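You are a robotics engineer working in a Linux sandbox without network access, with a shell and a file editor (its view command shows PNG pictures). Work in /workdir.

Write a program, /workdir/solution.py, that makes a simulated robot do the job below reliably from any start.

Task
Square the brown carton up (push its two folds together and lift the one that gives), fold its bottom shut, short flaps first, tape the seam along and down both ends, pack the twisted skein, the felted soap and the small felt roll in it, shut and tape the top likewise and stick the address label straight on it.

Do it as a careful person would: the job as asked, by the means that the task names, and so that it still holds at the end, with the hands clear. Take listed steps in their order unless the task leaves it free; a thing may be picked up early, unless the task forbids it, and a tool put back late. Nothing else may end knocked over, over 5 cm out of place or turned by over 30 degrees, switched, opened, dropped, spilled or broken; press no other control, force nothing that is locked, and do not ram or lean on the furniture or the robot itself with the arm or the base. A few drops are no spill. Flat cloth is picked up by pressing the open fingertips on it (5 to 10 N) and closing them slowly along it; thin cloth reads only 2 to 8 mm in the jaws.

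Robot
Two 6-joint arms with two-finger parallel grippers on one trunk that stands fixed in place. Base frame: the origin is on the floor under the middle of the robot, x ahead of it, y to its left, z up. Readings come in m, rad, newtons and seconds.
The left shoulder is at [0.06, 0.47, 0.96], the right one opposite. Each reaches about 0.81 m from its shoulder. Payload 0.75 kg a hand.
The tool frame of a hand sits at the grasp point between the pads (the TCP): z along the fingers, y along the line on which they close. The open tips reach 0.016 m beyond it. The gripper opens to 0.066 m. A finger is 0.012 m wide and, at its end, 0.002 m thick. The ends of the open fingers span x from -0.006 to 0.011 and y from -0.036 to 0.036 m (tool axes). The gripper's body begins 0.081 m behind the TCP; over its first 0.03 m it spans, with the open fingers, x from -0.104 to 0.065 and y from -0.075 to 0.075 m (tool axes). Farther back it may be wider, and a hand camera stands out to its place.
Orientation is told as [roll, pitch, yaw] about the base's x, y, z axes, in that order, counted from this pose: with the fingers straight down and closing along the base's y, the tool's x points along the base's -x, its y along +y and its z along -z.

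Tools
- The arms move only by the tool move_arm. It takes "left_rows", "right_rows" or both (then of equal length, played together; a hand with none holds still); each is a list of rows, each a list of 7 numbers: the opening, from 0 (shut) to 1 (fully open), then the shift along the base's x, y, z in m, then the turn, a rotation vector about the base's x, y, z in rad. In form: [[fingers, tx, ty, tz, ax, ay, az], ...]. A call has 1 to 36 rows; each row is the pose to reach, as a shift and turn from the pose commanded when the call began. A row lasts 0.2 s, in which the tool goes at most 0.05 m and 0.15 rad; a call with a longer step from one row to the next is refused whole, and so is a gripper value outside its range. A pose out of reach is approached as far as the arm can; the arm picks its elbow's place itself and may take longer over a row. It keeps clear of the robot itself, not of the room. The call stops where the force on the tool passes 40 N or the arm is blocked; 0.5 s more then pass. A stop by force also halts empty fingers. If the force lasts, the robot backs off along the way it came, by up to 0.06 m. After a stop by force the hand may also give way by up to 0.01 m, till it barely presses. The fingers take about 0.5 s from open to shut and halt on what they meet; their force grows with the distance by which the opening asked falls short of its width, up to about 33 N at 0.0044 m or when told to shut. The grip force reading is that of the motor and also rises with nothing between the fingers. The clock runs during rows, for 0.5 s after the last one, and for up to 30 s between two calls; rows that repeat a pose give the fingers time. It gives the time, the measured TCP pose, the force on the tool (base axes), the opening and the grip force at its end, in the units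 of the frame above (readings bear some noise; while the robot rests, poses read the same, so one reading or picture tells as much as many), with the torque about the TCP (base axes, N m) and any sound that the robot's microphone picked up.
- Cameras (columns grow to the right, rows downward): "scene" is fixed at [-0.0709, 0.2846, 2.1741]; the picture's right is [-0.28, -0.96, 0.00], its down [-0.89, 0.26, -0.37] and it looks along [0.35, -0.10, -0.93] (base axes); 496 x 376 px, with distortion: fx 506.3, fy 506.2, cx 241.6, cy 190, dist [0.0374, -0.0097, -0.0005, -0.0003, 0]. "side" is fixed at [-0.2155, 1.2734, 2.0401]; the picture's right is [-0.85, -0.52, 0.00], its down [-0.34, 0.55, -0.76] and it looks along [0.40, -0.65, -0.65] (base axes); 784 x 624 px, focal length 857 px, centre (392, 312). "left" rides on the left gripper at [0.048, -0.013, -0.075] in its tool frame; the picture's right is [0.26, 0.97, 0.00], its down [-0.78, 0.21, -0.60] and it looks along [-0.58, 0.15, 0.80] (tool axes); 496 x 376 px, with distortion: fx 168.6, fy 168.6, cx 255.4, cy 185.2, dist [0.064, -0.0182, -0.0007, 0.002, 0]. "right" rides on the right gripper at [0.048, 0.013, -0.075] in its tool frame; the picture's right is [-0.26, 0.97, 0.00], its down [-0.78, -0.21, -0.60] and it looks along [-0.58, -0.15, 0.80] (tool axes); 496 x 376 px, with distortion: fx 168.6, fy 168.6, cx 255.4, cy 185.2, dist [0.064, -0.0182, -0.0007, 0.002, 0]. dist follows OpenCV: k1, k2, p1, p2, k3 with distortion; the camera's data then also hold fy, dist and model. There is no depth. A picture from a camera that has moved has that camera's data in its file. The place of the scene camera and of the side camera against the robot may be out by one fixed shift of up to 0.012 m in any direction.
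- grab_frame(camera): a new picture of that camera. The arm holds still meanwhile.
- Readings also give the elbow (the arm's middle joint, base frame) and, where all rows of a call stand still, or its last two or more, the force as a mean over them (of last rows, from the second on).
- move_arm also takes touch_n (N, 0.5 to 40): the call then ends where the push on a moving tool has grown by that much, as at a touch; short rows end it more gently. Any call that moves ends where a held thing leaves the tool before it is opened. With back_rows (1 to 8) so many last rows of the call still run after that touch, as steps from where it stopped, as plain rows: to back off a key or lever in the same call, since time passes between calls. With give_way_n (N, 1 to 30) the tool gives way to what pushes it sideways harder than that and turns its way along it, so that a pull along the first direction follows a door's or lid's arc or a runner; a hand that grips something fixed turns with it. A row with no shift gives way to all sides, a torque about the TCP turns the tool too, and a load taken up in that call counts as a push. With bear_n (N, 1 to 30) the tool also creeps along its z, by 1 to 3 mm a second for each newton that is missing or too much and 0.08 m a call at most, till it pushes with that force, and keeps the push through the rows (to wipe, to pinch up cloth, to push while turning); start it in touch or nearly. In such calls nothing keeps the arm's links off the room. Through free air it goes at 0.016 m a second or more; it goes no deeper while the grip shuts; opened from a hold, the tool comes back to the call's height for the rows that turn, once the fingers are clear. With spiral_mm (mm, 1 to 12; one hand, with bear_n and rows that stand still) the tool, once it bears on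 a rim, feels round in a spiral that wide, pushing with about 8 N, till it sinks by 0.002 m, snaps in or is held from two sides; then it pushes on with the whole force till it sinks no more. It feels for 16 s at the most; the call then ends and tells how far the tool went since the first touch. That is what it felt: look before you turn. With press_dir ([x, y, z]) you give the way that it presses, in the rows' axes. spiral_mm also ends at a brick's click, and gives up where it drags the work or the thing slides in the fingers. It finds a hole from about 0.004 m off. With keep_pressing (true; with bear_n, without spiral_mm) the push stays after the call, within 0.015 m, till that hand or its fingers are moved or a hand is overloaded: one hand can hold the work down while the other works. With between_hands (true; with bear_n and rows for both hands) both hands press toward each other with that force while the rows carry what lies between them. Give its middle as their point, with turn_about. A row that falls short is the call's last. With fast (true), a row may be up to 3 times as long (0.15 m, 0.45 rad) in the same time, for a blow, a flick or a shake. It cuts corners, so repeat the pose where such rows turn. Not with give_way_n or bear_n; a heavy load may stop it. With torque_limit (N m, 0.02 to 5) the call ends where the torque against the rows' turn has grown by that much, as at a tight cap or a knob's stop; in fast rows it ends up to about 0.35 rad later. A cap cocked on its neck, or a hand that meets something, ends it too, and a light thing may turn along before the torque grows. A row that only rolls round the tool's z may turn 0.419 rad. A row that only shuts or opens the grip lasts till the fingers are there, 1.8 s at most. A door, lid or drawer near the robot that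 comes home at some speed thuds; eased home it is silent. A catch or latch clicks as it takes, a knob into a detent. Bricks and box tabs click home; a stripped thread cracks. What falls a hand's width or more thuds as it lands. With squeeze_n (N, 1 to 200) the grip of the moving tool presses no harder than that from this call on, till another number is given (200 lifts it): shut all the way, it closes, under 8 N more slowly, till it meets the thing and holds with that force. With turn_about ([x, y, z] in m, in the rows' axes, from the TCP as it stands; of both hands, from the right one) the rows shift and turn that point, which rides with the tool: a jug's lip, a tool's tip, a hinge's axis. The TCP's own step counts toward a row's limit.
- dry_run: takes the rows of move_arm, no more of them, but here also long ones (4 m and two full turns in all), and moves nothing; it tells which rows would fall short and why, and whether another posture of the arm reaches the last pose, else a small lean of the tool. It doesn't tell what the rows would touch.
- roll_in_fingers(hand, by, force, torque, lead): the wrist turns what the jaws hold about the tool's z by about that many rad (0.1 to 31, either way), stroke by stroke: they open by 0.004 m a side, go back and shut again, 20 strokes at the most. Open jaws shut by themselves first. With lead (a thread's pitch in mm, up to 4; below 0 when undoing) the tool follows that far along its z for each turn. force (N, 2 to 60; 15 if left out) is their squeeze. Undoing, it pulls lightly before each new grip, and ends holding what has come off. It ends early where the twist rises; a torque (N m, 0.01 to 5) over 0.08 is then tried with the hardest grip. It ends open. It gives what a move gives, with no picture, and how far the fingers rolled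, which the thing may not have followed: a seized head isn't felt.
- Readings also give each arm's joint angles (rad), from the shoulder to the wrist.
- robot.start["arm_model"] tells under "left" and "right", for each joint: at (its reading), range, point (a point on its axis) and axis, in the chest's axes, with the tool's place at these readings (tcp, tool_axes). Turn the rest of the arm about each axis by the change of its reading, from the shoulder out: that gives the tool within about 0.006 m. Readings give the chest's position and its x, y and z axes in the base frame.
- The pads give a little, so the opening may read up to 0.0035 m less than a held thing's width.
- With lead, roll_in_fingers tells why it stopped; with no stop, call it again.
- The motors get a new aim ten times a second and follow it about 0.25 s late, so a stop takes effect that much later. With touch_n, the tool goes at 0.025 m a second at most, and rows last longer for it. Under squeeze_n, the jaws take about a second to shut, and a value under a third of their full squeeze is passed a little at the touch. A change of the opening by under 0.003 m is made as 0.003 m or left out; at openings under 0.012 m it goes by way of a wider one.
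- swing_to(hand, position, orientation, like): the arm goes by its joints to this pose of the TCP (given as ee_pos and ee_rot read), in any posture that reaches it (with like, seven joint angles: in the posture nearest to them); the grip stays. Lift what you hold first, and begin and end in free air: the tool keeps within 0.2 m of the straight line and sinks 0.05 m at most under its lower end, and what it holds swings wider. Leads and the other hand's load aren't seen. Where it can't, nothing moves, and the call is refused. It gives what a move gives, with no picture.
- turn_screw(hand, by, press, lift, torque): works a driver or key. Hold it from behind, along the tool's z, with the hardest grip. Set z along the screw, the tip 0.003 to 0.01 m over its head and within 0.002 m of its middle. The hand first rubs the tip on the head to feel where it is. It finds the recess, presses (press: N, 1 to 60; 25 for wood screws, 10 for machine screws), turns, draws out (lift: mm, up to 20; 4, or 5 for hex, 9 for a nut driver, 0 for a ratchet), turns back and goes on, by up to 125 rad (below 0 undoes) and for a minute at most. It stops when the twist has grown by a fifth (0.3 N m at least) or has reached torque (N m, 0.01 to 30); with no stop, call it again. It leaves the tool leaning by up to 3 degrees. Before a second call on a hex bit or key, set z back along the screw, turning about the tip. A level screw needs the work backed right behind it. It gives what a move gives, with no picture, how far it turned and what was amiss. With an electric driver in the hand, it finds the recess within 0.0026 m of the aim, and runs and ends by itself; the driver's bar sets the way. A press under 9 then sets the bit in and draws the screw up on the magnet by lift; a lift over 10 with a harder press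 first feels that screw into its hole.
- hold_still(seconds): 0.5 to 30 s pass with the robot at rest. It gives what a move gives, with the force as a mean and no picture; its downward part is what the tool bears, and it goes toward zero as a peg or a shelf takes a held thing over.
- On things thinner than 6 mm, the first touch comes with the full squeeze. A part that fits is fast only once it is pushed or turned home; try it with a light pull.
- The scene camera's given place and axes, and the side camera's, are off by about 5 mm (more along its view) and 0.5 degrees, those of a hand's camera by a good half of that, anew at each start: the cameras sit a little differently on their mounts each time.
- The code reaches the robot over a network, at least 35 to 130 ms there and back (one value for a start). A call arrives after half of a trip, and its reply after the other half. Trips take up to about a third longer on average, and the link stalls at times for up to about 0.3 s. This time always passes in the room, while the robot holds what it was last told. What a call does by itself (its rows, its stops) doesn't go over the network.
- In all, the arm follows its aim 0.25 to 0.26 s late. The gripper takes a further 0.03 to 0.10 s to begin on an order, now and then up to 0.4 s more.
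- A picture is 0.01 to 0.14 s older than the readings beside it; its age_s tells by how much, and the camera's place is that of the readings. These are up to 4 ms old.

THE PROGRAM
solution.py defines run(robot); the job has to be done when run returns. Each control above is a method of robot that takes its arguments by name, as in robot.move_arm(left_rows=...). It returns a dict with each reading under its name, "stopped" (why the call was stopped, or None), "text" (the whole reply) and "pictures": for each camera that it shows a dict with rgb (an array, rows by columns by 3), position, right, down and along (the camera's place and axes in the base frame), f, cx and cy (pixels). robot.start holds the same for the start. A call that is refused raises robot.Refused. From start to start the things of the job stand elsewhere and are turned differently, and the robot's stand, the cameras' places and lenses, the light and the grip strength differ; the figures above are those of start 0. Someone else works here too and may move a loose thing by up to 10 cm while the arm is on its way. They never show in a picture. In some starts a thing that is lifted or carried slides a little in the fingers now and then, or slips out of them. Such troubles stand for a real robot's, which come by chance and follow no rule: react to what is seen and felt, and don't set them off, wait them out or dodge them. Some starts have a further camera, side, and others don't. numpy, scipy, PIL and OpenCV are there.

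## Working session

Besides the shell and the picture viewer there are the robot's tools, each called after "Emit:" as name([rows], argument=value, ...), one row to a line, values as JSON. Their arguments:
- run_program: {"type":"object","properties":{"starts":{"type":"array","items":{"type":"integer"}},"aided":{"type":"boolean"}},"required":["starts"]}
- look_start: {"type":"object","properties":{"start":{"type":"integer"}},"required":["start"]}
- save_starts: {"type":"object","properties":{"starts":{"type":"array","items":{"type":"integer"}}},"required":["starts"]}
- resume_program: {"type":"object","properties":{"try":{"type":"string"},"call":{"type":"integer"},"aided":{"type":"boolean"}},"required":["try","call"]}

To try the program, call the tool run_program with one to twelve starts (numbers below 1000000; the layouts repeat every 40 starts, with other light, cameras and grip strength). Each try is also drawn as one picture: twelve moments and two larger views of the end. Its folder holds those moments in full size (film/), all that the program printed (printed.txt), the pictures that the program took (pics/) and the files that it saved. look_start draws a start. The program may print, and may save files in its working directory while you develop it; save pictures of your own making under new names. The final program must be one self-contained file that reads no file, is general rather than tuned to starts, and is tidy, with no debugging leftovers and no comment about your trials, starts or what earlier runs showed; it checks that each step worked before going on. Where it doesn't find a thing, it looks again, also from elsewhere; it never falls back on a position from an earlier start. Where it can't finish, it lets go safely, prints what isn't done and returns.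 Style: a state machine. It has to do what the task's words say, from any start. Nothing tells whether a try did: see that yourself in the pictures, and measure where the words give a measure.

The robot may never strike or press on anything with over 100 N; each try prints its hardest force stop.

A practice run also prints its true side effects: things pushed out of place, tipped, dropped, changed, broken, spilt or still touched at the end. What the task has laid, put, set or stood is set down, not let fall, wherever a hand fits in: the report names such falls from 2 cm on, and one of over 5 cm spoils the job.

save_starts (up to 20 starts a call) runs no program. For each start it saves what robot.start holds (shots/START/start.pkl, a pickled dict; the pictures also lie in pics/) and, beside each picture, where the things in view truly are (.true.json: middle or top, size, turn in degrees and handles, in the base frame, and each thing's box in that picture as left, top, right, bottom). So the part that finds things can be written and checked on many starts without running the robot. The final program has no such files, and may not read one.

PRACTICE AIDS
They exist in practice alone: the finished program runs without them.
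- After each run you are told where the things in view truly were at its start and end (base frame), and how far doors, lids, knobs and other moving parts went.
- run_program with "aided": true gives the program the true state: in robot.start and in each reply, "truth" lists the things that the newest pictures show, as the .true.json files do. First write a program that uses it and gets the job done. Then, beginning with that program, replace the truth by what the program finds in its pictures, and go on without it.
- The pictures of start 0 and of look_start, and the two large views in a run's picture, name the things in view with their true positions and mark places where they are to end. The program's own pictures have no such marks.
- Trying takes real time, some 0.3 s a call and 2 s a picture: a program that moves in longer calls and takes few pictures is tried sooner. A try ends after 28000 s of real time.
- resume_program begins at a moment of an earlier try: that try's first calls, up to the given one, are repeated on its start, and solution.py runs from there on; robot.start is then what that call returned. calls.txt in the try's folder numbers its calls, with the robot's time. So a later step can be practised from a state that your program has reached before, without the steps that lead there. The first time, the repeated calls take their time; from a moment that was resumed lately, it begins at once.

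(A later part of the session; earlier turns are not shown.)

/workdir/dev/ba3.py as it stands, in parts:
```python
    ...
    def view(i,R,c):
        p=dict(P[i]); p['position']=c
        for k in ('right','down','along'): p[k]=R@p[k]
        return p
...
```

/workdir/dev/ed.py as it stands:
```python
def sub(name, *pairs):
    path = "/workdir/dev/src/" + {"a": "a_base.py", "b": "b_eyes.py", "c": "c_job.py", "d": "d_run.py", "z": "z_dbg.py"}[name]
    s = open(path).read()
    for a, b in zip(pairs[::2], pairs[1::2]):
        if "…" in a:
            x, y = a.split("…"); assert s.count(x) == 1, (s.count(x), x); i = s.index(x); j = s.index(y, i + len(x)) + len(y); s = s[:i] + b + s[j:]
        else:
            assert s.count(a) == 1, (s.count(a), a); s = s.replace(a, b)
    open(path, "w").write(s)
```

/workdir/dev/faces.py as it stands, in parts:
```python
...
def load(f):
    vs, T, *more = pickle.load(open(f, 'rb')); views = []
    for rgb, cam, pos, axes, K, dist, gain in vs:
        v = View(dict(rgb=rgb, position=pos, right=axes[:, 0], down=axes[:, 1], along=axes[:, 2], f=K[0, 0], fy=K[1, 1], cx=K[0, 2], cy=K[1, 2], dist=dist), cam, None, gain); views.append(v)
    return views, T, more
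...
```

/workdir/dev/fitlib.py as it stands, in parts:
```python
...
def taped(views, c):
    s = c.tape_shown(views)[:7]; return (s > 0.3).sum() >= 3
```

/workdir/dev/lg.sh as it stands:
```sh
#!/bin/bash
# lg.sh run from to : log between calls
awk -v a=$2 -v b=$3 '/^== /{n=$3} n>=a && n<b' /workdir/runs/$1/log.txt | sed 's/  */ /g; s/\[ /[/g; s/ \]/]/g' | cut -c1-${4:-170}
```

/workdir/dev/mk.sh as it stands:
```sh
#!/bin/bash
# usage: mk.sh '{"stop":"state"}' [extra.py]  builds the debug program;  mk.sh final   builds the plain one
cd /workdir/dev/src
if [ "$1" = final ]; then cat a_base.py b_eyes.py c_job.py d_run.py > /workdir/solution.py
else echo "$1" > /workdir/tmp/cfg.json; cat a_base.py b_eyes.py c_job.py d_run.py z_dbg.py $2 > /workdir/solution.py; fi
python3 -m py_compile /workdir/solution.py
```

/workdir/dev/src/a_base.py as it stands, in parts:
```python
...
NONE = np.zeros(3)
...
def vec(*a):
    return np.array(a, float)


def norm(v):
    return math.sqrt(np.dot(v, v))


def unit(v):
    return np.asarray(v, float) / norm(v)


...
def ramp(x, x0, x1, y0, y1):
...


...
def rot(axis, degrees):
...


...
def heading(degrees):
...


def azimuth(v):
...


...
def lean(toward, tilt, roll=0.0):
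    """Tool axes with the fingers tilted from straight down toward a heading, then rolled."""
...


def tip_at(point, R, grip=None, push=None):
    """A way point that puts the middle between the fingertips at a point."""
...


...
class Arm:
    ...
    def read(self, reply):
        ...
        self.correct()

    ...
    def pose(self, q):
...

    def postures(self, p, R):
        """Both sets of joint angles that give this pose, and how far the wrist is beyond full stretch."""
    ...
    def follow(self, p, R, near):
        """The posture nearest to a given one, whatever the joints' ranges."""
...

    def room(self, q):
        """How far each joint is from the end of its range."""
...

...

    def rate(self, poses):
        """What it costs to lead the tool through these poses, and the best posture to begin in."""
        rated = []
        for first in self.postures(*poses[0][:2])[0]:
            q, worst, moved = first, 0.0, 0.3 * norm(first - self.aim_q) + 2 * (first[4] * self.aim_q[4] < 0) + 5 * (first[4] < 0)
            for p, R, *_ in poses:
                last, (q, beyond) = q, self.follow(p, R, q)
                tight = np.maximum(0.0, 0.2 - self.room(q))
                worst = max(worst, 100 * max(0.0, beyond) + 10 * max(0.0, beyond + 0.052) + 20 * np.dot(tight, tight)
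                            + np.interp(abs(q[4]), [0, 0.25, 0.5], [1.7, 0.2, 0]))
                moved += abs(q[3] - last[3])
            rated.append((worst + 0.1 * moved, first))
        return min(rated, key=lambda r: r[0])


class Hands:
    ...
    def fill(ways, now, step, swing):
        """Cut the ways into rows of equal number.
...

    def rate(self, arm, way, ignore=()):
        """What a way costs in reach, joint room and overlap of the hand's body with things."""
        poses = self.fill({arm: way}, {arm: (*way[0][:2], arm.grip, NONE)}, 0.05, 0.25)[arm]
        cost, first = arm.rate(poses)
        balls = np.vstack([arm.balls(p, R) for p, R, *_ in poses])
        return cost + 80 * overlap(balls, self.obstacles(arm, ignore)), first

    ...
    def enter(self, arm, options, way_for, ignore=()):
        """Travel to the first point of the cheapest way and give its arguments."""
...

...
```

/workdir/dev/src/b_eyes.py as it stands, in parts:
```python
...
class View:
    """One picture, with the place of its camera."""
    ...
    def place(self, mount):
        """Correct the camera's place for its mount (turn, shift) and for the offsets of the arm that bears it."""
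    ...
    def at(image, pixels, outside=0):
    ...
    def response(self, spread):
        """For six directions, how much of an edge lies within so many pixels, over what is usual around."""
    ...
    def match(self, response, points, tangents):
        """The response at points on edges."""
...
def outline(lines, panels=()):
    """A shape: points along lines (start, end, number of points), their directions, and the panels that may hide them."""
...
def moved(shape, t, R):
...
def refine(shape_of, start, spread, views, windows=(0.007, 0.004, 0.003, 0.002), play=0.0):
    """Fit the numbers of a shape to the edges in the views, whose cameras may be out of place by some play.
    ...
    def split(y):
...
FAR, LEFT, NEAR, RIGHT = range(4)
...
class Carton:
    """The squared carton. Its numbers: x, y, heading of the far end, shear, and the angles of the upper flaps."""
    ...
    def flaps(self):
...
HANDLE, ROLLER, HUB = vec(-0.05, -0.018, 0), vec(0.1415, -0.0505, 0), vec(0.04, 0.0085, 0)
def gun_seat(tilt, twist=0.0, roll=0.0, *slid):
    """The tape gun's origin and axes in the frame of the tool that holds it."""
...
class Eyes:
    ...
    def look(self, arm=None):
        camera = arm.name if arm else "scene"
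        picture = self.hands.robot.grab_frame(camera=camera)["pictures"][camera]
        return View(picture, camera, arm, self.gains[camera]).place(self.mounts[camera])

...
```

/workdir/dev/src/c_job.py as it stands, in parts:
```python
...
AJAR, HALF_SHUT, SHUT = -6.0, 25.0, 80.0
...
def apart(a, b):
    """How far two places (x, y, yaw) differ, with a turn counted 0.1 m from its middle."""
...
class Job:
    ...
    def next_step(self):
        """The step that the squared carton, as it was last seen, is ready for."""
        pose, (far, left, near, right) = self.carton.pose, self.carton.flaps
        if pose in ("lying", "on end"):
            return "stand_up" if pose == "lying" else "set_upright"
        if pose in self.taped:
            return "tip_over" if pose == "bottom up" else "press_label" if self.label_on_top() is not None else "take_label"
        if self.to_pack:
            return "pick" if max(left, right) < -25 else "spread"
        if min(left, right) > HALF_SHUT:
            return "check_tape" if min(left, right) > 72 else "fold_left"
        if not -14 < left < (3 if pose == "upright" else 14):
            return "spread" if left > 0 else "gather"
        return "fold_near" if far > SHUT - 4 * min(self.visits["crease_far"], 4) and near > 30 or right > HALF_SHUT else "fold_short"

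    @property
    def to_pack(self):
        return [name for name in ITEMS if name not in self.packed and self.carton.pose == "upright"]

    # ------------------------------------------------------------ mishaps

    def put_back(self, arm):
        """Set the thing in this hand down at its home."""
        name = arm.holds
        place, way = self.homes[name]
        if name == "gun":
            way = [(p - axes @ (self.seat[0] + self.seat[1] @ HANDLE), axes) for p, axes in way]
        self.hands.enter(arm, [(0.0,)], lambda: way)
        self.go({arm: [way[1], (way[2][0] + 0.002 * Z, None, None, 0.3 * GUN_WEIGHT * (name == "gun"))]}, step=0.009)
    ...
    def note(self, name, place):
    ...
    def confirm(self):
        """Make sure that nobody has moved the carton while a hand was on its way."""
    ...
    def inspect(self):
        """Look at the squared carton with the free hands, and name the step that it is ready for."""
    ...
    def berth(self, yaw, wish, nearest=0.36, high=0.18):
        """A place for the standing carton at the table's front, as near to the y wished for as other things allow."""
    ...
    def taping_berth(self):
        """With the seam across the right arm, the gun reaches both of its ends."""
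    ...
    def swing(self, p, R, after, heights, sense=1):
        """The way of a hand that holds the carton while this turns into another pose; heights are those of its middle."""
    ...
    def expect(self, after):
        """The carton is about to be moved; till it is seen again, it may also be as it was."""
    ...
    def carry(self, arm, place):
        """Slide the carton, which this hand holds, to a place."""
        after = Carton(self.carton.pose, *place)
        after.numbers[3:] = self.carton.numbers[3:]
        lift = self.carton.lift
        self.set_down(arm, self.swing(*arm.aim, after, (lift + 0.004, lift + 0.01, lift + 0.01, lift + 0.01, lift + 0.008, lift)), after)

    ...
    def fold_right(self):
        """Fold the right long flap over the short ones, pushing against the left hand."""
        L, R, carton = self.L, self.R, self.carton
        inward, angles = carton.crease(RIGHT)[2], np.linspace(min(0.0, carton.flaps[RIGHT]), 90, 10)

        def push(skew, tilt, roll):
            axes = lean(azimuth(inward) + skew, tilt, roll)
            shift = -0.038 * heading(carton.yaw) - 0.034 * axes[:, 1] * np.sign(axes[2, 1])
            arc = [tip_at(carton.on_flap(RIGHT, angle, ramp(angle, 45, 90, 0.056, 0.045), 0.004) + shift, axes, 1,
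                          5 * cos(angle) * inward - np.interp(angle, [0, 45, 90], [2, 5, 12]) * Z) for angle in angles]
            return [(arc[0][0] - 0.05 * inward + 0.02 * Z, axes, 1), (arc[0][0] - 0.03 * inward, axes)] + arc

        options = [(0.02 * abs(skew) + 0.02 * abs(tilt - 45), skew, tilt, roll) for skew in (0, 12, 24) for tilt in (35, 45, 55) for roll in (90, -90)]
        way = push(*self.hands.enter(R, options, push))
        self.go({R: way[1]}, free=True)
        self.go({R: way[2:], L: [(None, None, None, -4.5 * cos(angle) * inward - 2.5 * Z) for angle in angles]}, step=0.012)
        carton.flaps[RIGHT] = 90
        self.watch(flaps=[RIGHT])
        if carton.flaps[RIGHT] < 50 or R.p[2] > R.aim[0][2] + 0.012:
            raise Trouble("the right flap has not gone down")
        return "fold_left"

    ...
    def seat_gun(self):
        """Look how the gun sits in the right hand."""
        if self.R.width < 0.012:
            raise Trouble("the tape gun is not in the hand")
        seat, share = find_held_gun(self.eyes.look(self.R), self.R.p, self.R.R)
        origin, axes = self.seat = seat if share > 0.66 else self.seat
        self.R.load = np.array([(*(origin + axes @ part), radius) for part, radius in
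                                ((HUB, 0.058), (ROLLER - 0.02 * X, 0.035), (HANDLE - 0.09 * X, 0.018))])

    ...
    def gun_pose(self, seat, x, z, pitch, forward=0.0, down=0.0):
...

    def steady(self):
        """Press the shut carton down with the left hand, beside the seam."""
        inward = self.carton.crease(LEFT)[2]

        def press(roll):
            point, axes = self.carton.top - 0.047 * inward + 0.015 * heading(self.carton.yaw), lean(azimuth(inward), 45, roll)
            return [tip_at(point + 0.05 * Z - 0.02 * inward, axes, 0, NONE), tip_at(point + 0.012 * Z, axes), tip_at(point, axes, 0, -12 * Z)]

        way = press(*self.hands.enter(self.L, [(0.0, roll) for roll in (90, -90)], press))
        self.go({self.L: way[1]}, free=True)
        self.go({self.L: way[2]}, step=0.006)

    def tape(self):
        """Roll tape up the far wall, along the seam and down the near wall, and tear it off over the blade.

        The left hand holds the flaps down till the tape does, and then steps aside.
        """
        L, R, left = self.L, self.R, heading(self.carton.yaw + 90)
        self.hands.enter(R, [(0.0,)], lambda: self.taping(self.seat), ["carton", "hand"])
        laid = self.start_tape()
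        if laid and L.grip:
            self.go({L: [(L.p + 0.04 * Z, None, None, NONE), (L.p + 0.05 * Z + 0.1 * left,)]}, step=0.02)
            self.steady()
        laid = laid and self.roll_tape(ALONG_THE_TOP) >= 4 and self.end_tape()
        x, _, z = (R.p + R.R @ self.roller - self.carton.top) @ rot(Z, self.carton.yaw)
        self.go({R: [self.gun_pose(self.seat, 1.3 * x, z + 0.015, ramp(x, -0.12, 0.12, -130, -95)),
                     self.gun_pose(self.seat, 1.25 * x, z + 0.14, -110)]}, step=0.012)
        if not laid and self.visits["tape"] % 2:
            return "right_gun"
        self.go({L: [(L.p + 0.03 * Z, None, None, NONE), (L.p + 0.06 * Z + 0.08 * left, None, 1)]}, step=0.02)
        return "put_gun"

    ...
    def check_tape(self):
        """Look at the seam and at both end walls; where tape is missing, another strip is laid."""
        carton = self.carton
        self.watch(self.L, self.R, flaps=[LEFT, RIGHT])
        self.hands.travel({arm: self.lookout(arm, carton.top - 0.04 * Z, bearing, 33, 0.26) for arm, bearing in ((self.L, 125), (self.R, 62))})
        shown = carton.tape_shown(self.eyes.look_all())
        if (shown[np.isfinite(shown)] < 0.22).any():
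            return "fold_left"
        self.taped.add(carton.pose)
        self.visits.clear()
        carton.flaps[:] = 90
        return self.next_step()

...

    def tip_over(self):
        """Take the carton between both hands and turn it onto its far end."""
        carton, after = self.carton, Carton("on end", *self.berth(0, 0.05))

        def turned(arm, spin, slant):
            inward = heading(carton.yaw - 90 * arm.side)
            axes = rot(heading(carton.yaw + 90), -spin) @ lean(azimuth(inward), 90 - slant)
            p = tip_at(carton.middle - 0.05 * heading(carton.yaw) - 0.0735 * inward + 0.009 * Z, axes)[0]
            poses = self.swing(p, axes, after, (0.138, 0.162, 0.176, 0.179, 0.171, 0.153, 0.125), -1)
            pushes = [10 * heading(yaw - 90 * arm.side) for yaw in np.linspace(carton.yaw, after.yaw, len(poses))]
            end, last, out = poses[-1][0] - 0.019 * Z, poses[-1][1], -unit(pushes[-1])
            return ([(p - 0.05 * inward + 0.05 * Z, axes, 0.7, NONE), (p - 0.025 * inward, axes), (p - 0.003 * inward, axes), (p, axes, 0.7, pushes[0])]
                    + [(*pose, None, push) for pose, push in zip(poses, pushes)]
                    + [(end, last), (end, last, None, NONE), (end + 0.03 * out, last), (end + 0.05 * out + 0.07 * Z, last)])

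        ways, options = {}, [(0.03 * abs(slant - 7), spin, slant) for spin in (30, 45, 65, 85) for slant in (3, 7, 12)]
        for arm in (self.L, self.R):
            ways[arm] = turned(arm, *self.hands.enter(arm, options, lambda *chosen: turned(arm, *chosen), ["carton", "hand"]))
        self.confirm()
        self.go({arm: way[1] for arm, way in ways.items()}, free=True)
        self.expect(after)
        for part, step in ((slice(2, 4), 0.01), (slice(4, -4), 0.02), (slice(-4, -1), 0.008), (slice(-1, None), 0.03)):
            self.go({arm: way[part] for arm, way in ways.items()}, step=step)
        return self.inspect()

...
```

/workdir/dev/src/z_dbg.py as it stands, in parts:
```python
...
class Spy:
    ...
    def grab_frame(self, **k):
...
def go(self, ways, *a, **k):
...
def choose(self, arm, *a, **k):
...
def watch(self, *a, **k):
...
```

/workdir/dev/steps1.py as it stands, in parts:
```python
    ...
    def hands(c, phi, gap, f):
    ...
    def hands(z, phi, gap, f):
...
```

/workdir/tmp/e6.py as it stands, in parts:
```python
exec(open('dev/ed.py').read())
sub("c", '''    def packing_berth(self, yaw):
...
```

View /workdir/tmp/a.png

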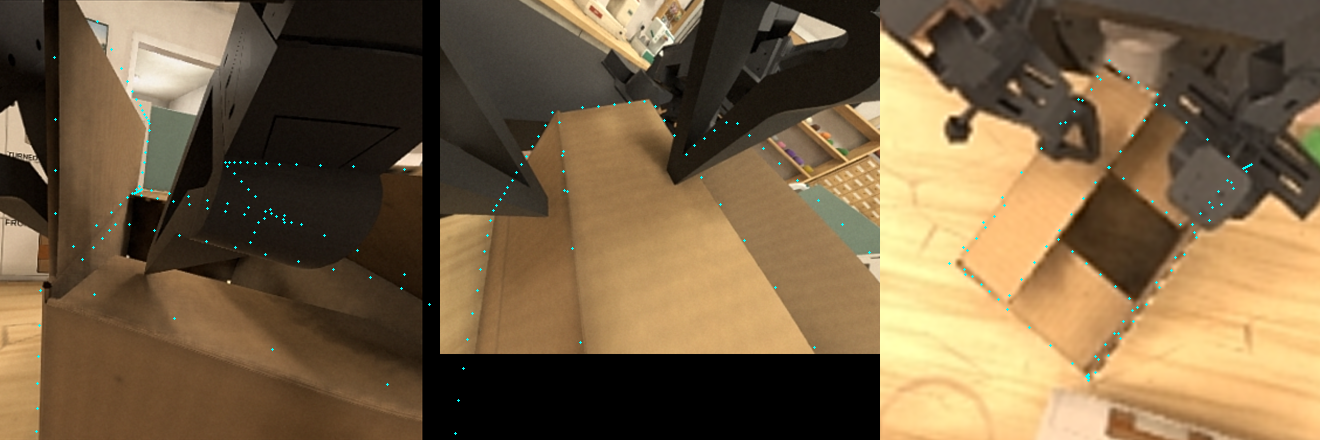

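```bash
cd /workdir && cat dev/tp.sh; dev/tp.sh 123_start16 450 498; ls runs/123_start*/tape*.pkl | tr '\n' ' '; python3 dev/faces.py runs/123_start16/tape*.pkl runs/123_start15/tape*.pkl
```

```text
#!/bin/bash
/workdir/dev/lg.sh $1 $2 $3 150 | grep -v "travel\|^ fit\|spot\|REACH\|FIT" | sed 's/ w0.0\([0-9]*\)/ w\1/; s/ [0-9]*s roll_tape:[0-9]*//; s/ F\[[^]]*\]//; s/ roller \[[^ ]* \([^ ]*\) [^]]*\] q.*/ \1/; s/ r \[[^]]*\]//' | paste -sd'|' | sed 's/| heard/ H/g; s/| rips/ n/g; s/| held/ h/g' | tr '|' '\n'
== tape 454
 choose right [] [0.6 0.4 1.1 0.4 0.8 -0.7] 0.42 h 41/-0 0.033
 [457] e[2 0 1] r1 w218 T0.17 g20 n0 h 41/0 0.034
 [459] e[-13 15 -7] r4 w227 T0.77 g20 n0 h 39/-4 0.024
 [461] e[-16 17 -7] r5 w237 T0.83 g20 H rip n1 h 18/-3 0.026
 [463] e[-21 18 -7] r4 w24 T0.34 g20 h 35/-10 0.008
 [465] e[-1 -5 -3] r0 w218 T0.07 g20 h 42/-1 0.032
 [467] e[2 -4 -1] r2 w218 T0.46 g20 H snap, rip h 45/-0 0.033
 [469] e[5 -3 -1] r2 w218 T0.56 g20 H rip n2
 [470 821s tape:1833] l [0.362 0.133 0.896] e[1 -1 0] r0 w525
 choose left [-90.0] [0.5 0.7 1.3 0.8 1.2 -0.2] 0.07
 [472 827s steady:1821] l [0.422 0.052 0.859] e[-1 -1 2] r0 w
 [473 828s steady:1822] l [0.42 0.054 0.841] e[-3 1 -4] r1 w h 45/-1 0.031
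 [475] e[7 -3 -3] r3 w218 T0.42 g20 H rip, rip h 45/-2 0.03
 [477] e[5 -1 -7] r3 w218 T0.32 g20 H rip, rip, rip h 46/-2 0.03
 [479] e[1 2 -1] r2 w218 T0.55 g20 H rip, rip n7 h 47/-0 0.034
 [481] e[0 1 -2] r1 w218 T0.54 g20 h 47/-0 0.033
 [483] e[-3 1 -6] r1 w218 T0.55 g20 h 47/1 0.036
 [485] e[1 0 2] r2 w224 T0.71 g20 h 50/3 0.039
 [487] e[6 0 12] r4 w23 T0.92 g20 H rip h 53/4 0.04
 [489] e[7 -2 12] r4 w23 T0.82 g20 H rip h 53/5 0.041
 [491] e[8 -3 -2] r3 w23 T0.71 g20 n2
 [492 854s tape:1837] e[1 1 13] r0 w227 T0.25 g20 H snap
 [493 856s tape:1841] l [0.455 0.126 0.895] e[1 0 -6] r1 w656
== put_gun 493 h 54/5 0.041
 choose right [] [0.4 -0.2 2.5 -1.1 0.3 -1.8] 0.44
 [496 866s put_back:1174] e[0 0 5] r0 w218 T0.23 g20
 [497 868s jaws:396] e[1 2 5] r1 w659
 [498 871s put_back:1178] e[1 -1 6] r0 w659
runs/123_start15/tape262.pkl runs/123_start15/tape542.pkl runs/123_start16/tape221.pkl runs/123_start16/tape506.pkl runs/123_start16/tape577.pkl runs/123_start16/tape649.pkl runs/123_start16/tape720.pkl runs/123_start24/tape209.pkl runs/123_start24/tape472.pkl runs/123_start31/tape221.pkl runs/123_start31/tape628.pkl runs/123_start31/tape712.pkl runs/123_start33/tape255.pkl runs/123_start33/tape526.pkl runs/123_start37/tape226.pkl runs/123_start37/tape501.pkl 
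```

View /workdir/tmp/a.png

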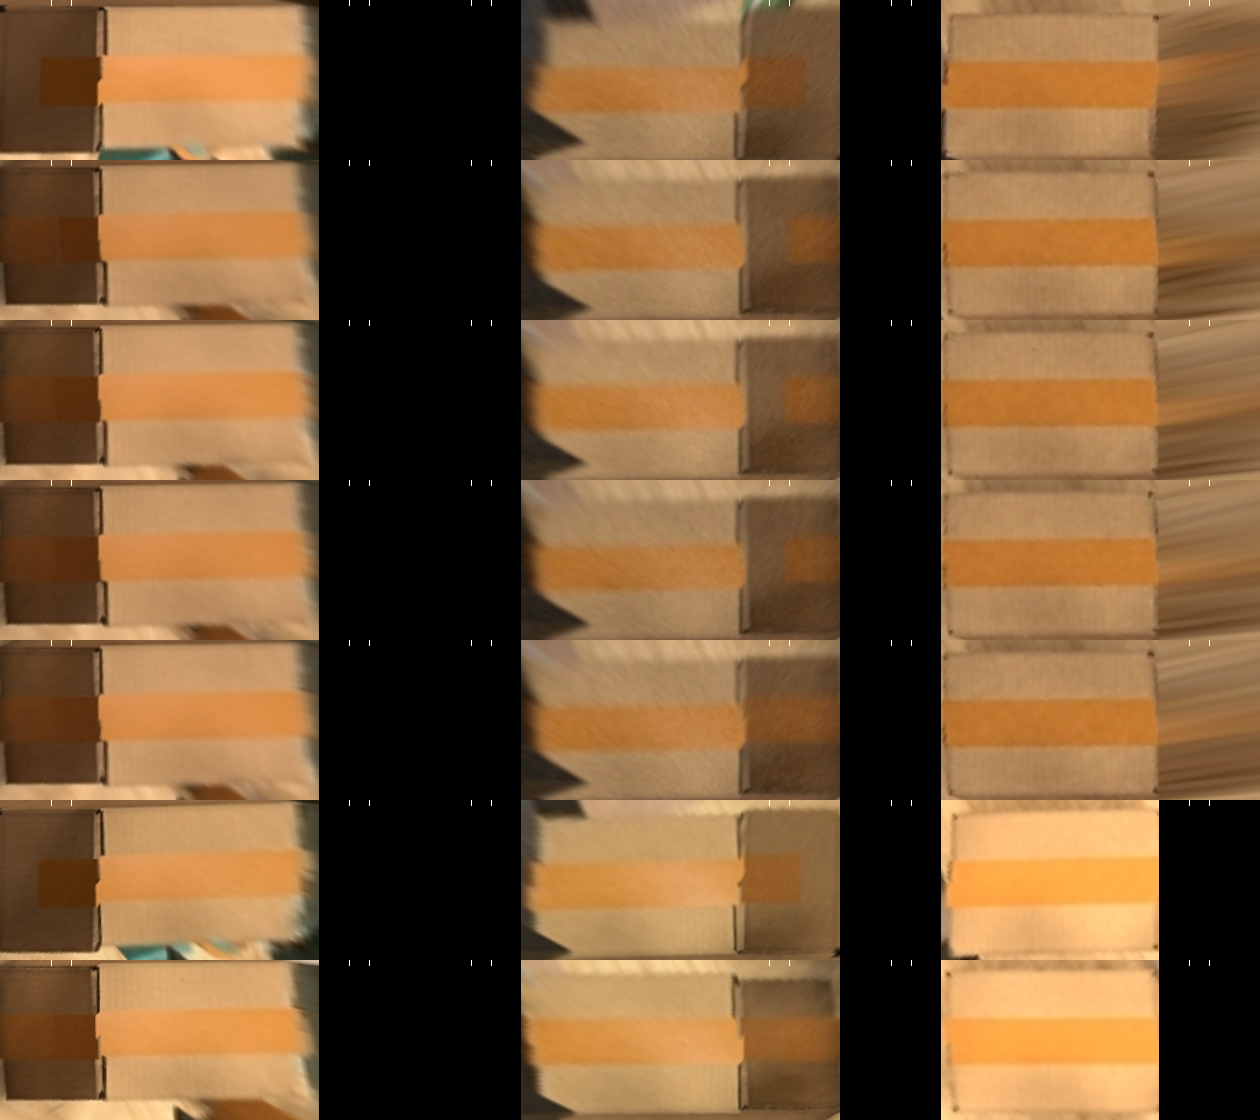

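```bash
cd /workdir && grep -A16 "== tape" runs/123_start16/log.txt | grep -v "choose\|travel\|rips\|--" | sed 's/  */ /g; s/ r \[[^]]*\]//; s/ [0-9]*s roll_tape:[0-9]*//; s/roller //' | paste -sd' ' | sed 's/== /\n/g'; ls runs/123_start16/held*; cat dev/held.py
```

```text
tape 167  held 35/-0 [0.153 0.032 0.109] q0.81  [170] e[0 0 2] r0 F[-5 -2 -4] w0.0218 T0.17 g20  held 34/-0 [0.153 0.033 0.109] q0.81  [172] e[-12 13 -6] r4 F[14 4 -4] w0.0224 T0.81 g20  held 33/-4 [0.159 0.023 0.105] q0.81  [174] e[-16 15 -7] r5 F[15 5 -4] w0.0237 T0.75 g20  held 34/-13 [ 0.166 -0.002 0.108] q0.76  [176] e[-18 14 1] r7 F[-3 -6 -6] w0.0256 T0.89 g20  heard rip  held 25/-14 [ 0.173 -0.007 0.083] q0.81 
tape 454  held 41/-0 [0.141 0.033 0.126] q0.80  [457] e[2 0 1] r1 F[-10 -5 -6] w0.0218 T0.17 g20  held 41/0 [0.141 0.034 0.125] q0.80  [459] e[-13 15 -7] r4 F[16 7 -4] w0.0227 T0.77 g20  held 39/-4 [0.148 0.024 0.12 ] q0.81  [461] e[-16 17 -7] r5 F[16 5 -4] w0.0237 T0.83 g20  heard rip  held 18/-3 [0.182 0.026 0.057] q0.71  [463] e[-21 18 -7] r4 F[10 5 -5] w0.024 T0.34 g20  held 35/-10 [0.158 0.008 0.111] q0.81  [465] e[-1 -5 -3] r0 F[ 5 8 -2] w0.0218 T0.07 g20 
tape 525  held 42/-0 [0.14 0.033 0.126] q0.81  [528] e[ 0 -1 2] r0 F[-11 -5 -5] w0.0218 T0.14 g20  held 42/0 [0.14 0.034 0.125] q0.81  [530] e[-11 14 -5] r4 F[13 5 -4] w0.0227 T0.73 g19  held 40/-4 [0.146 0.024 0.121] q0.80  [532] e[-15 16 -6] r5 F[15 5 -4] w0.0237 T0.80 g20  heard rip  held 22/-3 [0.178 0.027 0.067] q0.68  [534] e[-20 17 -9] r4 F[11 4 -7] w0.0237 T0.22 g20  heard snap, rip  held 37/-10 [0.155 0.009 0.113] q0.81 
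tape 597  held 41/-0 [0.143 0.033 0.124] q0.81  [600] e[ 1 -1 2] r0 F[-10 -5 -5] w0.0218 T0.16 g20  held 41/0 [0.142 0.034 0.125] q0.79  [602] e[-13 15 -9] r4 F[16 5 -4] w0.0227 T0.69 g20  held 39/-5 [0.149 0.023 0.119] q0.81  [604] e[-16 18 -8] r5 F[15 6 -6] w0.024 T0.90 g20  heard rip  held 18/-3 [0.181 0.025 0.061] q0.71  [606] e[-22 19 -10] r4 F[12 5 -6] w0.0243 T0.35 g20  held 34/-11 [0.16 0.005 0.107] q0.81  [608] e[ 3 -8 -9] r1 F[ 7 8 -3] w0.0221 T0.15 g20 
tape 668  held 41/0 [0.141 0.034 0.127] q0.81  [671] e[ 1 -1 1] r1 F[-11 -5 -6] w0.0218 T0.21 g20  held 41/0 [0.141 0.034 0.127] q0.81  [673] e[-12 15 -3] r4 F[10 3 -5] w0.0227 T0.86 g21  held 40/-4 [0.147 0.025 0.122] q0.80  [675] e[-16 16 -5] r6 F[15 6 -4] w0.0237 T0.87 g20  heard rip  held 33/-14 [ 0.161 -0.006 0.101] q0.68  [677] e[-11 8 -9] r5 F[15 4 -5] w0.0253 T0.66 g20  heard rip  held 36/-14 [ 0.157 -0.002 0.115] q0.81
runs/123_start16/held179.pkl
runs/123_start16/held533.pkl
runs/123_start16/held676.pkl
exec(open('/workdir/dev/faces.py').read().split('if __name__')[0])
def gun_shape():
    lines = [(HUB + 0.024 * Z + r * heading(a - 4), HUB + 0.024 * Z + r * heading(a + 4), 1) for r in (0.037, 0.054) for a in range(0, 360, 8)]
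    lines += [(vec(-0.11, v, 0.013), vec(-0.021, v, 0.013), 14) for v in (-0.0285, -0.0075)]
    return outline(lines + [(vec(-0.017, -0.025, 0.013), vec(-0.017, -0.011, 0.013), 6)])
def draw(v, p, R, seat):
    im = v.rgb.copy()
    pts = moved(moved(gun_shape(), *seat), p, R)[0]
    for q in v.project(pts): cv2.circle(im, tuple(int(round(x)) for x in q), 1, (255, 0, 255), -1)
    return im
if __name__ == "__main__":
    ims = []
    for f in sys.argv[1:]:
        views, T, (p, R, seat) = load(f); ims.append(draw(views[0], p, R, seat))
    while len(ims) % 3: ims.append(ims[0] * 0)
    Image.fromarray(np.vstack([np.hstack(ims[i:i + 3]) for i in range(0, len(ims), 3)])).save('/workdir/tmp/a.png')
```

```bash
cd /workdir && cat > tmp/h3.py <<'E'
exec(open('/workdir/dev/faces.py').read().split('if __name__')[0])
import glob,time
def rim(radius, z, angles=range(0, 360, 8)):
    return [(HUB + z * Z + radius * heading(a - 4), HUB + z * Z + radius * heading(a + 4), 1) for a in angles]
shape = outline(rim(0.0364, 0.0235) + rim(0.053, 0.0235) + rim(0.053, -0.0238, range(140, 200, 6))
                    + [(vec(-0.144, y, 0.0136), vec(-0.022, y, 0.0136), 20) for y in (-0.0288, -0.0088)]
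                    + [(vec(x, -0.025, 0.0136), vec(x, -0.013, 0.0136), 6) for x in (-0.1496, -0.0185)])
for f in sorted(glob.glob('/workdir/runs/12[0-3]*/held*.pkl')):
    views, T, (p, R, seat) = load(f); view=views[0]; view.robot[:]=0
    def seated(numbers): return moved(moved(shape, *gun_seat(*numbers)), p, R)
    t0=time.time()
    guesses = [(tilt, twist, 0, slid, 0, 0) for tilt in range(10, 61, 3) for twist in range(-18, 19, 3) for slid in (-0.006, 0.002, 0.01)]
    points, tangents, _ = map(np.array, zip(*map(seated, guesses)))
    sc=view.match(view.response(3), points, tangents).sum(axis=1); out=[]
    for i in np.argsort(-sc)[:6]:
        n,s=refine(seated, guesses[i], (8, 5, 1.5, 0.01, 0.002, 0.005), [view], (0.008, 0.005, 0.003, 0.002, 0.0015)); out.append((guesses[i][:2],round(float(sc[i])),n,s))
    if len({round(o[3],1) for o in out})>1 or out[0][3]<0.78:
        print(f[14:], round(time.time()-t0,1))
        for g,c,n,s in out: print('   ',g,c,n[:3].round(1),(n[3:]*1000).round(1),round(s,2))
E
python3 tmp/h3.py | tail -42;  ls runs/12[0-3]*/held*.pkl | wc -l
```

```text
123_start16/held179.pkl 0.3
    (19, -15) 11 [ 21.6 -16.4   1.1] [3.2 2.  2.7] 0.65
    (19, -18) 11 [ 19.2 -17.5   0.6] [ 3.9  1.8 -0.6] 0.63
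    (10, -15) 10 [  8.9 -12.7   0.5] [ 1.9  1.3 -0. ] 0.67
    (22, -18) 10 [ 23.7 -19.6   0.2] [-8.1  2.5 -0.2] 0.62
    (13, -15) 10 [ 11.5 -13.6   0.3] [ 2.5  1.7 -0.8] 0.67
    (16, -15) 10 [ 15.6 -15.1  -0.1] [ 9.2  2.4 -1.2] 0.68
123_start16/held533.pkl 0.2
    (22, -3) 14 [21.5 -2.7  0.8] [ 2.9  2.6 -2.4] 0.68
    (19, -3) 14 [21.  -2.7  0.6] [ 2.8  2.7 -2.7] 0.71
    (37, -9) 13 [38.6 -8.   1.8] [ 3.7  3.3 -1.1] 0.81
    (25, -3) 13 [22.8 -2.5  0.4] [ 3.2  2.9 -2.5] 0.72
    (40, -6) 12 [38.6 -7.9  1.7] [ 3.7  3.2 -1. ] 0.81
    (16, -3) 12 [20.  -2.7  0.8] [ 2.9  2.7 -3.4] 0.71
123_start16/held676.pkl 0.2
    (34, -15) 12 [ 33.3 -14.1  -0.2] [ 4.2  1.3 -2.1] 0.68
    (34, -18) 11 [ 33.  -14.7  -0.2] [ 3.6  0.9 -1.2] 0.69
    (40, -6) 11 [38.4 -7.4  2.1] [2.1 3.3 1. ] 0.81
    (19, -3) 10 [20.3 -2.4  0.7] [ 1.9  3.4 -1.5] 0.72
    (22, -3) 10 [21.9 -2.6  1. ] [ 2.2  3.4 -1.6] 0.68
    (25, -9) 10 [27.4 -7.6  1.5] [10.9  3.2 -4.5] 0.74
123_start31/held593.pkl 0.2
    (58, -9) 22 [59.6 -8.   0.3] [-7.7  0.2 -0.2] 0.6
    (28, -3) 20 [24.9 -0.2  0.6] [-2.9  0.7  1.8] 0.82
    (31, -3) 19 [25.  -0.2  0.6] [-2.9  0.7  1.9] 0.82
    (22, 3) 19 [24.6  0.   0.5] [-2.6  0.8  1.6] 0.82
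    (58, -6) 19 [59.5 -7.   0.3] [-6.   0.4 -1. ] 0.6
    (25, -3) 18 [24.9 -0.2  0.5] [-2.9  0.7  1.8] 0.82
4
```

```bash
cd /workdir && cat > tmp/h4.py <<'E'
exec(open('/workdir/tmp/h3.py').read().split('for f in sorted')[0])
rows=[]
for f in sorted(glob.glob('/workdir/runs/1*/held*.pkl')):
    views, T, (p, R, seat) = load(f); view=views[0]; view.robot[:]=0
    def seated(numbers): return moved(moved(shape, *gun_seat(*numbers)), p, R)
    guesses = [(tilt, twist, 0, slid, 0, 0) for tilt in range(10, 61, 3) for twist in range(-18, 19, 3) for slid in (-0.006, 0.002, 0.01)]
    points, tangents, _ = map(np.array, zip(*map(seated, guesses)))
    sc=view.match(view.response(3), points, tangents).sum(axis=1); out=[]
    for k,i in enumerate(np.argsort(-sc)[:60]):
        n,s=refine(seated, guesses[i], (8, 5, 2.5, 0.01, 0.003, 0.005), [view], (0.008, 0.005, 0.003, 0.002, 0.0015)); out.append((s,k,*n))
        if s>0.785: break
    rows.append(max(out))
    if rows[-1][1]>2 or rows[-1][0]<0.785: print(f[14:],np.round(rows[-1],3))
A=np.array(rows); print(len(A))
for t in range(-18,16,3):
    m=np.abs(A[:,3]-t)<1.5
    if m.any(): print(t,m.sum(),A[m,4].mean().round(1),(A[m,5:].mean(0)*1000).round(1),(A[m,5:].std(0)*1000).round(1))
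E
python3 tmp/h4.py
```

```text
123_start16/held179.pkl [  0.8  24.   25.  -15.8   0.4   0.    0.    0. ]
9
-15 1 0.4 [2.6 2.  4.1] [0. 0. 0.]
-9 2 3.4 [ 2.7  3.1 -0.1] [0.8 0.  1.1]
-6 1 1.8 [-4.3  2.2 -1.3] [0. 0. 0.]
-3 1 1.8 [-3.6  1.7 -1.6] [0. 0. 0.]
0 4 1.0 [-3.9  0.8 -0.7] [0.8 0.2 1.6]
```

```bash
cd /workdir && grep -h "held " runs/12[0-3]*/log.txt | grep -o "q0...$" | sort | uniq -c | tr '\n' ' '; cat > tmp/e.py <<'E'
exec(open('dev/ed.py').read())
sub("b", '''    guess = guesses[np.argmax…    return gun_seat(*numbers), share''', '''    best = None, -1.0
    for k in np.argsort(-view.match(view.response(3), points, tangents).sum(axis=1))[:40]:
        fit = refine(seated, guesses[k], (8, 5, 2, 0.01, 0.003, 0.005), [view], (0.008, 0.005, 0.003, 0.002, 0.0015))
        best = max(best, fit, key=lambda fit: fit[1])
        if best[1] > 0.785:
            break
    return gun_seat(*best[0]), best[1]''',
'''        picture = self.hands.robot.grab_frame(camera=camera)["pictures"][camera]
        return View(picture, camera,''', '''        reply = self.hands.robot.grab_frame(camera=camera)
        self.hands.note(reply)
        return View(reply["pictures"][camera], camera,''')
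sub("c", '''seat if share > 0.66 else''', '''seat if share > 0.72 else''',
'''        carton.flaps[RIGHT] = 90
        self.watch(flaps=[RIGHT])
        if carton.flaps[RIGHT] < 50 or R.p[2] > R.aim[0][2] + 0.012:''', '''        carton.flaps[RIGHT], before = 90, carton.numbers.copy()
        self.watch()
        if R.p[2] > R.aim[0][2] + 0.012 or apart(before, carton.numbers) > 0.03:''',
'''        if min(left, right) > HALF_SHUT:
            return "check_tape" if min(left, right) > 72 else "fold_left"
''', '''        if min(left, right) > 72:
            return "check_tape"
        if right > HALF_SHUT and self.astray:
            return "shove"
        if min(left, right) > HALF_SHUT:
            return "fold_left"
''',
'''    @property
    def packing_y(self):''', '''    @property
    def astray(self):
        return apart(self.carton.numbers, self.taping_berth()) > 0.035 + 0.01 * self.visits["shove"]

    @property
    def packing_y(self):''',
'''< 0.22).any():
            return "fold_left"''', '''< 0.22).any():
            return "shove" if self.astray else "fold_left"''',
'''        self.go({R: [self.gun_pose(self.seat, 1.3 * x, z + 0.015, ramp(x, -0.12, 0.12, -130, -95)),
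                     self.gun_pose(self.seat, 1.25 * x, z + 0.14, -110)]}, step=0.012)
''', '''        self.go({R: lift(*self.hands.choose(R, [(0.01 * more, more) for more in (0, 12, 24, 36)], lift, ["carton", "hand"])[0])}, step=0.012)
''',
'''        L, R, left = self.L, self.R, heading(self.carton.yaw + 90)
        self.hands.enter(R, [(0.0,)], lambda: self.taping''', '''        L, R, left = self.L, self.R, heading(self.carton.yaw + 90)
        self.hands.enter(R, [(0.0,)], lambda: self.taping''',
'''        x, _, z = (R.p + R.R @ self.roller - self.carton.top) @ rot(Z, self.carton.yaw)
        self.go({R: lift(*self.hands.choose(R, [(0.01 * more, more) for more in (0, 12, 24, 36)], lift, ["carton", "hand"])[0])}, step=0.012)
''', '''        self.tear_tape()
''',
'''    def steady(self):''', '''    def tear_tape(self):
        """Tip the gun onto its blade and lift it off, as far as the wrist can follow."""
        R = self.R
        x, _, z = (R.p + R.R @ self.roller - self.carton.top) @ rot(Z, self.carton.yaw)
        for less in (0, 12, 24, 36):
            way = [self.gun_pose(self.seat, 1.3 * x, z + 0.015, ramp(x, -0.12, 0.12, -130 - less / 2, -95)),
                   self.gun_pose(self.seat, 1.25 * x, z + 0.14, -110 + less * np.sign(x))]
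            if R.strain(self.hands.sample(R, [R.aim] + way), R.aim_q) < 2:
                break
        self.go({R: way}, step=0.012)

    def steady(self):''',
'''    def tip_over(self):
…        return self.inspect()

    def set_upright''', '''    def heave(self, after, along, squeeze, heights, options):
        """Take the carton between both hands and move it into another pose. Options: dislike, spin and slant of a hand."""
        carton = self.carton

        def way(arm, spin, slant):
            inward = heading(carton.yaw - 90 * arm.side)
            axes = rot(heading(carton.yaw + 90), -spin) @ lean(azimuth(inward), 90 - slant)
            p = tip_at(carton.middle + along * heading(carton.yaw) - 0.0735 * inward + 0.009 * Z, axes)[0]
            poses = self.swing(p, axes, after, heights, -1)
            pushes = [squeeze * heading(yaw - 90 * arm.side) for yaw in np.linspace(carton.yaw, after.yaw, len(poses))]
            end, last, out = poses[-1][0] + (after.lift - 0.003 - heights[-1]) * Z, poses[-1][1], -unit(pushes[-1])
            return ([(p - 0.05 * inward + 0.05 * Z, axes, 0.7, NONE), (p - 0.025 * inward, axes), (p - 0.003 * inward, axes), (p, axes, 0.7, pushes[0])]
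                    + [(*pose, None, push) for pose, push in zip(poses, pushes)]
                    + [(end, last), (end, last, None, NONE), (end + 0.03 * out, last), (end + 0.05 * out + 0.07 * Z, last)])

        ways = {}
        for arm in (self.L, self.R):
            ways[arm] = way(arm, *self.hands.enter(arm, options, lambda *chosen: way(arm, *chosen), ["carton", "hand"]))
        self.confirm()
        self.go({arm: poses[1] for arm, poses in ways.items()}, free=True)
        self.expect(after)
        for part, step in ((slice(2, 4), 0.01), (slice(4, -4), 0.02), (slice(-4, -1), 0.008), (slice(-1, None), 0.03)):
            self.go({arm: poses[part] for arm, poses in ways.items()}, step=step)
        return self.inspect()

    def shove(self):
        """Bring a carton whose flaps give no hold any more back to where it is taped."""
        after = self.carton.at(self.taping_berth())
        return self.heave(after, -0.01, 6, [after.lift + 0.003] * 4, [(0.02 * abs(slant - 40), 0, slant) for slant in (30, 40, 55)])

    def tip_over(self):
        """Turn the carton onto its far end."""
        options = [(0.03 * abs(slant - 7), spin, slant) for spin in (30, 45, 65, 85) for slant in (3, 7, 12)]
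        return self.heave(Carton("on end", *self.berth(0, 0.05)), -0.05, 10, (0.138, 0.162, 0.176, 0.179, 0.171, 0.153, 0.125), options)

    def set_upright''',
'''        after = Carton(self.carton.pose, *place)
        after.numbers[3:] = self.carton.numbers[3:]
        lift = self.carton.lift
''', '''        after, lift = self.carton.at(place), self.carton.lift
''')
sub("b", '''    @property
    def middle(self):''', '''    def at(self, place):
        """The same carton in another place."""
        twin = Carton(self.pose, *place)
        twin.numbers[3:] = self.numbers[3:]
        return twin

    @property
    def middle(self):''')
sub("a", '''    def rate(self, poses):
        """What it costs to lead the tool through these poses, and the best posture to begin in."""
…        return min(rated, key=lambda r: r[0])''', '''    def strain(self, poses, q):
        """What it costs in reach, joint room and turning of the wrist to lead the tool from a posture through these poses."""
        worst, turned = 0.0, 0.0
        for p, R, *_ in poses:
            last, (q, beyond) = q, self.follow(p, R, q)
            tight = np.maximum(0.0, 0.2 - self.room(q))
            worst = max(worst, 100 * max(0.0, beyond) + 10 * max(0.0, beyond + 0.052) + 20 * np.dot(tight, tight)
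                        + np.interp(abs(q[4]), [0, 0.25, 0.5], [1.7, 0.2, 0]))
            turned += abs(q[3] - last[3])
        return worst + 0.1 * turned

    def rate(self, poses):
        """The least cost of these poses, with that of getting to the posture to begin in; and that posture."""
        return min(((self.strain(poses, q) + 0.03 * norm(q - self.aim_q) + 0.2 * (q[4] * self.aim_q[4] < 0) + 0.5 * (q[4] < 0), q)
                    for q in self.postures(*poses[0][:2])[0]), key=lambda rated: rated[0])''',
'''    def rate(self, arm, way, ignore=()):''', '''    def sample(self, arm, way):
        return self.fill({arm: way}, {arm: (*way[0][:2], arm.grip, NONE)}, 0.05, 0.25)[arm]

    def rate(self, arm, way, ignore=()):''',
'''        poses = self.fill({arm: way}, {arm: (*way[0][:2], arm.grip, NONE)}, 0.05, 0.25)[arm]
''', '''        poses = self.sample(arm, way)
''')
E
python3 tmp/e.py; grep "^==" runs/123_start31/log.txt | awk '$3>=500' | tr '\n' ' '; dev/mk.sh '{"lines":2}'
```

```text
      1 q0.60       1 q0.65       2 q0.68       3 q0.71       1 q0.74       1 q0.75       4 q0.76       4 q0.77      16 q0.78      56 q0.79      93 q0.80     127 q0.81      54 q0.82       5 q0.83       1 q0.84 == inspect 500 == fold_near 504 == fold_right 513 == recover 519 == inspect 525 == fold_near 529 == fold_right 538 == fold_left 544 == take_gun 551 == right_gun 558 == tape 563 == recover 603 == inspect 616 == check_tape 620 == fold_left 628 == take_gun 635 == right_gun 642 == tape 647 == recover 687 == inspect 700 == check_tape 704 == fold_left 712 == take_gun 719 == right_gun 726 == tape 731 == recover 771 
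```

Emit:
resume_program(try="123_start31", call=525, aided=true)

```text
start 31: the program ran to its end; ended at 893 s after 2 calls; force stops 0; side effects: none; picture: runs/127_start31/film.png
truly, at the start (base frame, m): brown carton middle [0.501, 0.022, 0.742], turned -105.0 degrees; twisted skein middle [0.59, 0.404, 0.758], turned 76.0 degrees; brown carton inside top [0.458, 0.034, 0.813], turned -105.0 degrees; felted soap middle [0.539, 0.253, 0.756], turned 11.0 degrees; small felt roll middle [0.401, 0.349, 0.759], turned -88.0 degrees; address label middle [0.63, -0.465, 0.815], turned -110.0 degrees; brown carton back bottom flap middle [0.382, -0.09, 0.751], turned to 0.0 degrees (shut 90.0, open 0.0); brown carton back wall middle [0.465, -0.113, 0.751], turned to 178.0 degrees (shut 90.0, open 0.0); brown carton front bottom flap middle [0.418, 0.045, 0.742], turned to 0.0 degrees (shut 90.0, open 0.0); brown carton left bottom flap middle [0.431, 0.078, 0.748], turned to 0.0 degrees (shut 90.0, open 0.0); brown carton left wall middle [0.511, 0.056, 0.748], turned to 2.0 degrees (shut 90.0, open 0.0); brown carton back top flap middle [0.548, -0.136, 0.751], turned to 0.0 degrees (shut 90.0, open 0.0); brown carton front top flap middle [0.585, 0.0, 0.742], turned to 0.0 degrees (shut 90.0, open 0.0); brown carton left top flap middle [0.59, 0.034, 0.748], turned to 0.0 degrees (shut 90.0, open 0.0); leaflet middle [0.722, 0.301, 0.887], turned -92.0 degrees; teal tape gun middle [0.589, -0.26, 0.769], turned 4.0 degrees
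truly, at the end (base frame, m): brown carton middle [0.4, -0.109, 0.792], turned 170.0 degrees; twisted skein middle [0.377, -0.084, 0.766], turned 170.0 degrees; brown carton inside top [0.412, -0.038, 0.748], turned 170.0 degrees; felted soap middle [0.391, 0.004, 0.762], turned 168.0 degrees; small felt roll middle [0.376, -0.045, 0.766], turned -10.0 degrees; address label middle [0.63, -0.465, 0.815], turned -110.0 degrees; brown carton back top flap middle [0.422, 0.038, 0.878], turned to -8.2 degrees (shut 90.0, open 0.0); brown carton front top flap middle [0.404, -0.081, 0.865], turned to 51.7 degrees (shut 90.0, open 0.0); brown carton right top flap middle [0.34, -0.025, 0.842], turned to 85.9 degrees (shut 90.0, open 0.0); brown carton back wall middle [0.421, 0.033, 0.792], turned to 91.4 degrees (shut 90.0, open 0.0); brown carton left top flap middle [0.48, -0.05, 0.84], turned to 87.9 degrees (shut 90.0, open 0.0); brown carton right wall middle [0.305, -0.02, 0.792], turned to 88.6 degrees (shut 90.0, open 0.0); brown carton left wall middle [0.516, -0.056, 0.792], turned to 88.6 degrees (shut 90.0, open 0.0); brown carton front bottom flap middle [0.406, -0.074, 0.742], turned to 90.0 degrees (shut 90.0, open 0.0); brown carton back bottom flap middle [0.415, -0.002, 0.742], turned to 90.0 degrees (shut 90.0, open 0.0); brown carton left bottom flap middle [0.48, -0.05, 0.745], turned to 89.7 degrees (shut 90.0, open 0.0)
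truly, parts that move: brown carton back bottom flap turns from 90 (shut) to 0 (open) degrees: 0 at the start, -1.4 to 90.3 on the way, 90 at the end; brown carton back wall turns from 90 (shut) to 0 (open) degrees: 178 at the start, 45 to 178 on the way, 91.4 at the end; brown carton front bottom flap turns from 90 (shut) to 0 (open) degrees: 0 at the start, -6.3 to 90.4 on the way, 90 at the end; brown carton left bottom flap turns from 90 (shut) to 0 (open) degrees: 0 at the start, -3.2 to 102.1 on the way, 89.7 at the end; brown carton left wall turns from 90 (shut) to 0 (open) degrees: 2 at the start, 2 to 135 on the way, 88.6 at the end; brown carton back top flap turns from 90 (shut) to 0 (open) degrees: 0 at the start, -33.1 to 4.5 on the way, -8.2 at the end; brown carton front top flap turns from 90 (shut) to 0 (open) degrees: 0 at the start, -36.3 to 90.4 on the way, 51.7 at the end; brown carton left top flap turns from 90 (shut) to 0 (open) degrees: 0 at the start, -1 to 155 on the way, 87.9 at the end
resumed 123_start31/state525.key inspect 0.001
  File "solution.py", line 158, in read
    self.raw = (np.array(reply[self.name + "_ee_pos"], float),
                         ~~~~~^^^^^^^^^^^^^^^^^^^^^^^
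KeyError: 'left_ee_pos'

inspect@525 -> inspect
```

```bash
cd /workdir && cat > tmp/e.py <<'E'
exec(open('dev/ed.py').read())
sub("b", '''        reply = self.hands.robot.grab_frame(camera=camera)
        self.hands.note(reply)
        return View(reply["pictures"][camera], camera,''', '''        picture = self.hands.robot.grab_frame(camera=camera)["pictures"][camera]
        return View(picture, camera,''')
sub("c", '''        carton.flaps[RIGHT], before = 90,''', '''        if R.p[2] > R.aim[0][2] + 0.012:
            self.go({R: way[-3:] + way[-1:] * 8}, step=0.006)
        carton.flaps[RIGHT], before = 90,''')
E
python3 tmp/e.py; dev/mk.sh '{"lines":2}'
```

```text
(no output)
```

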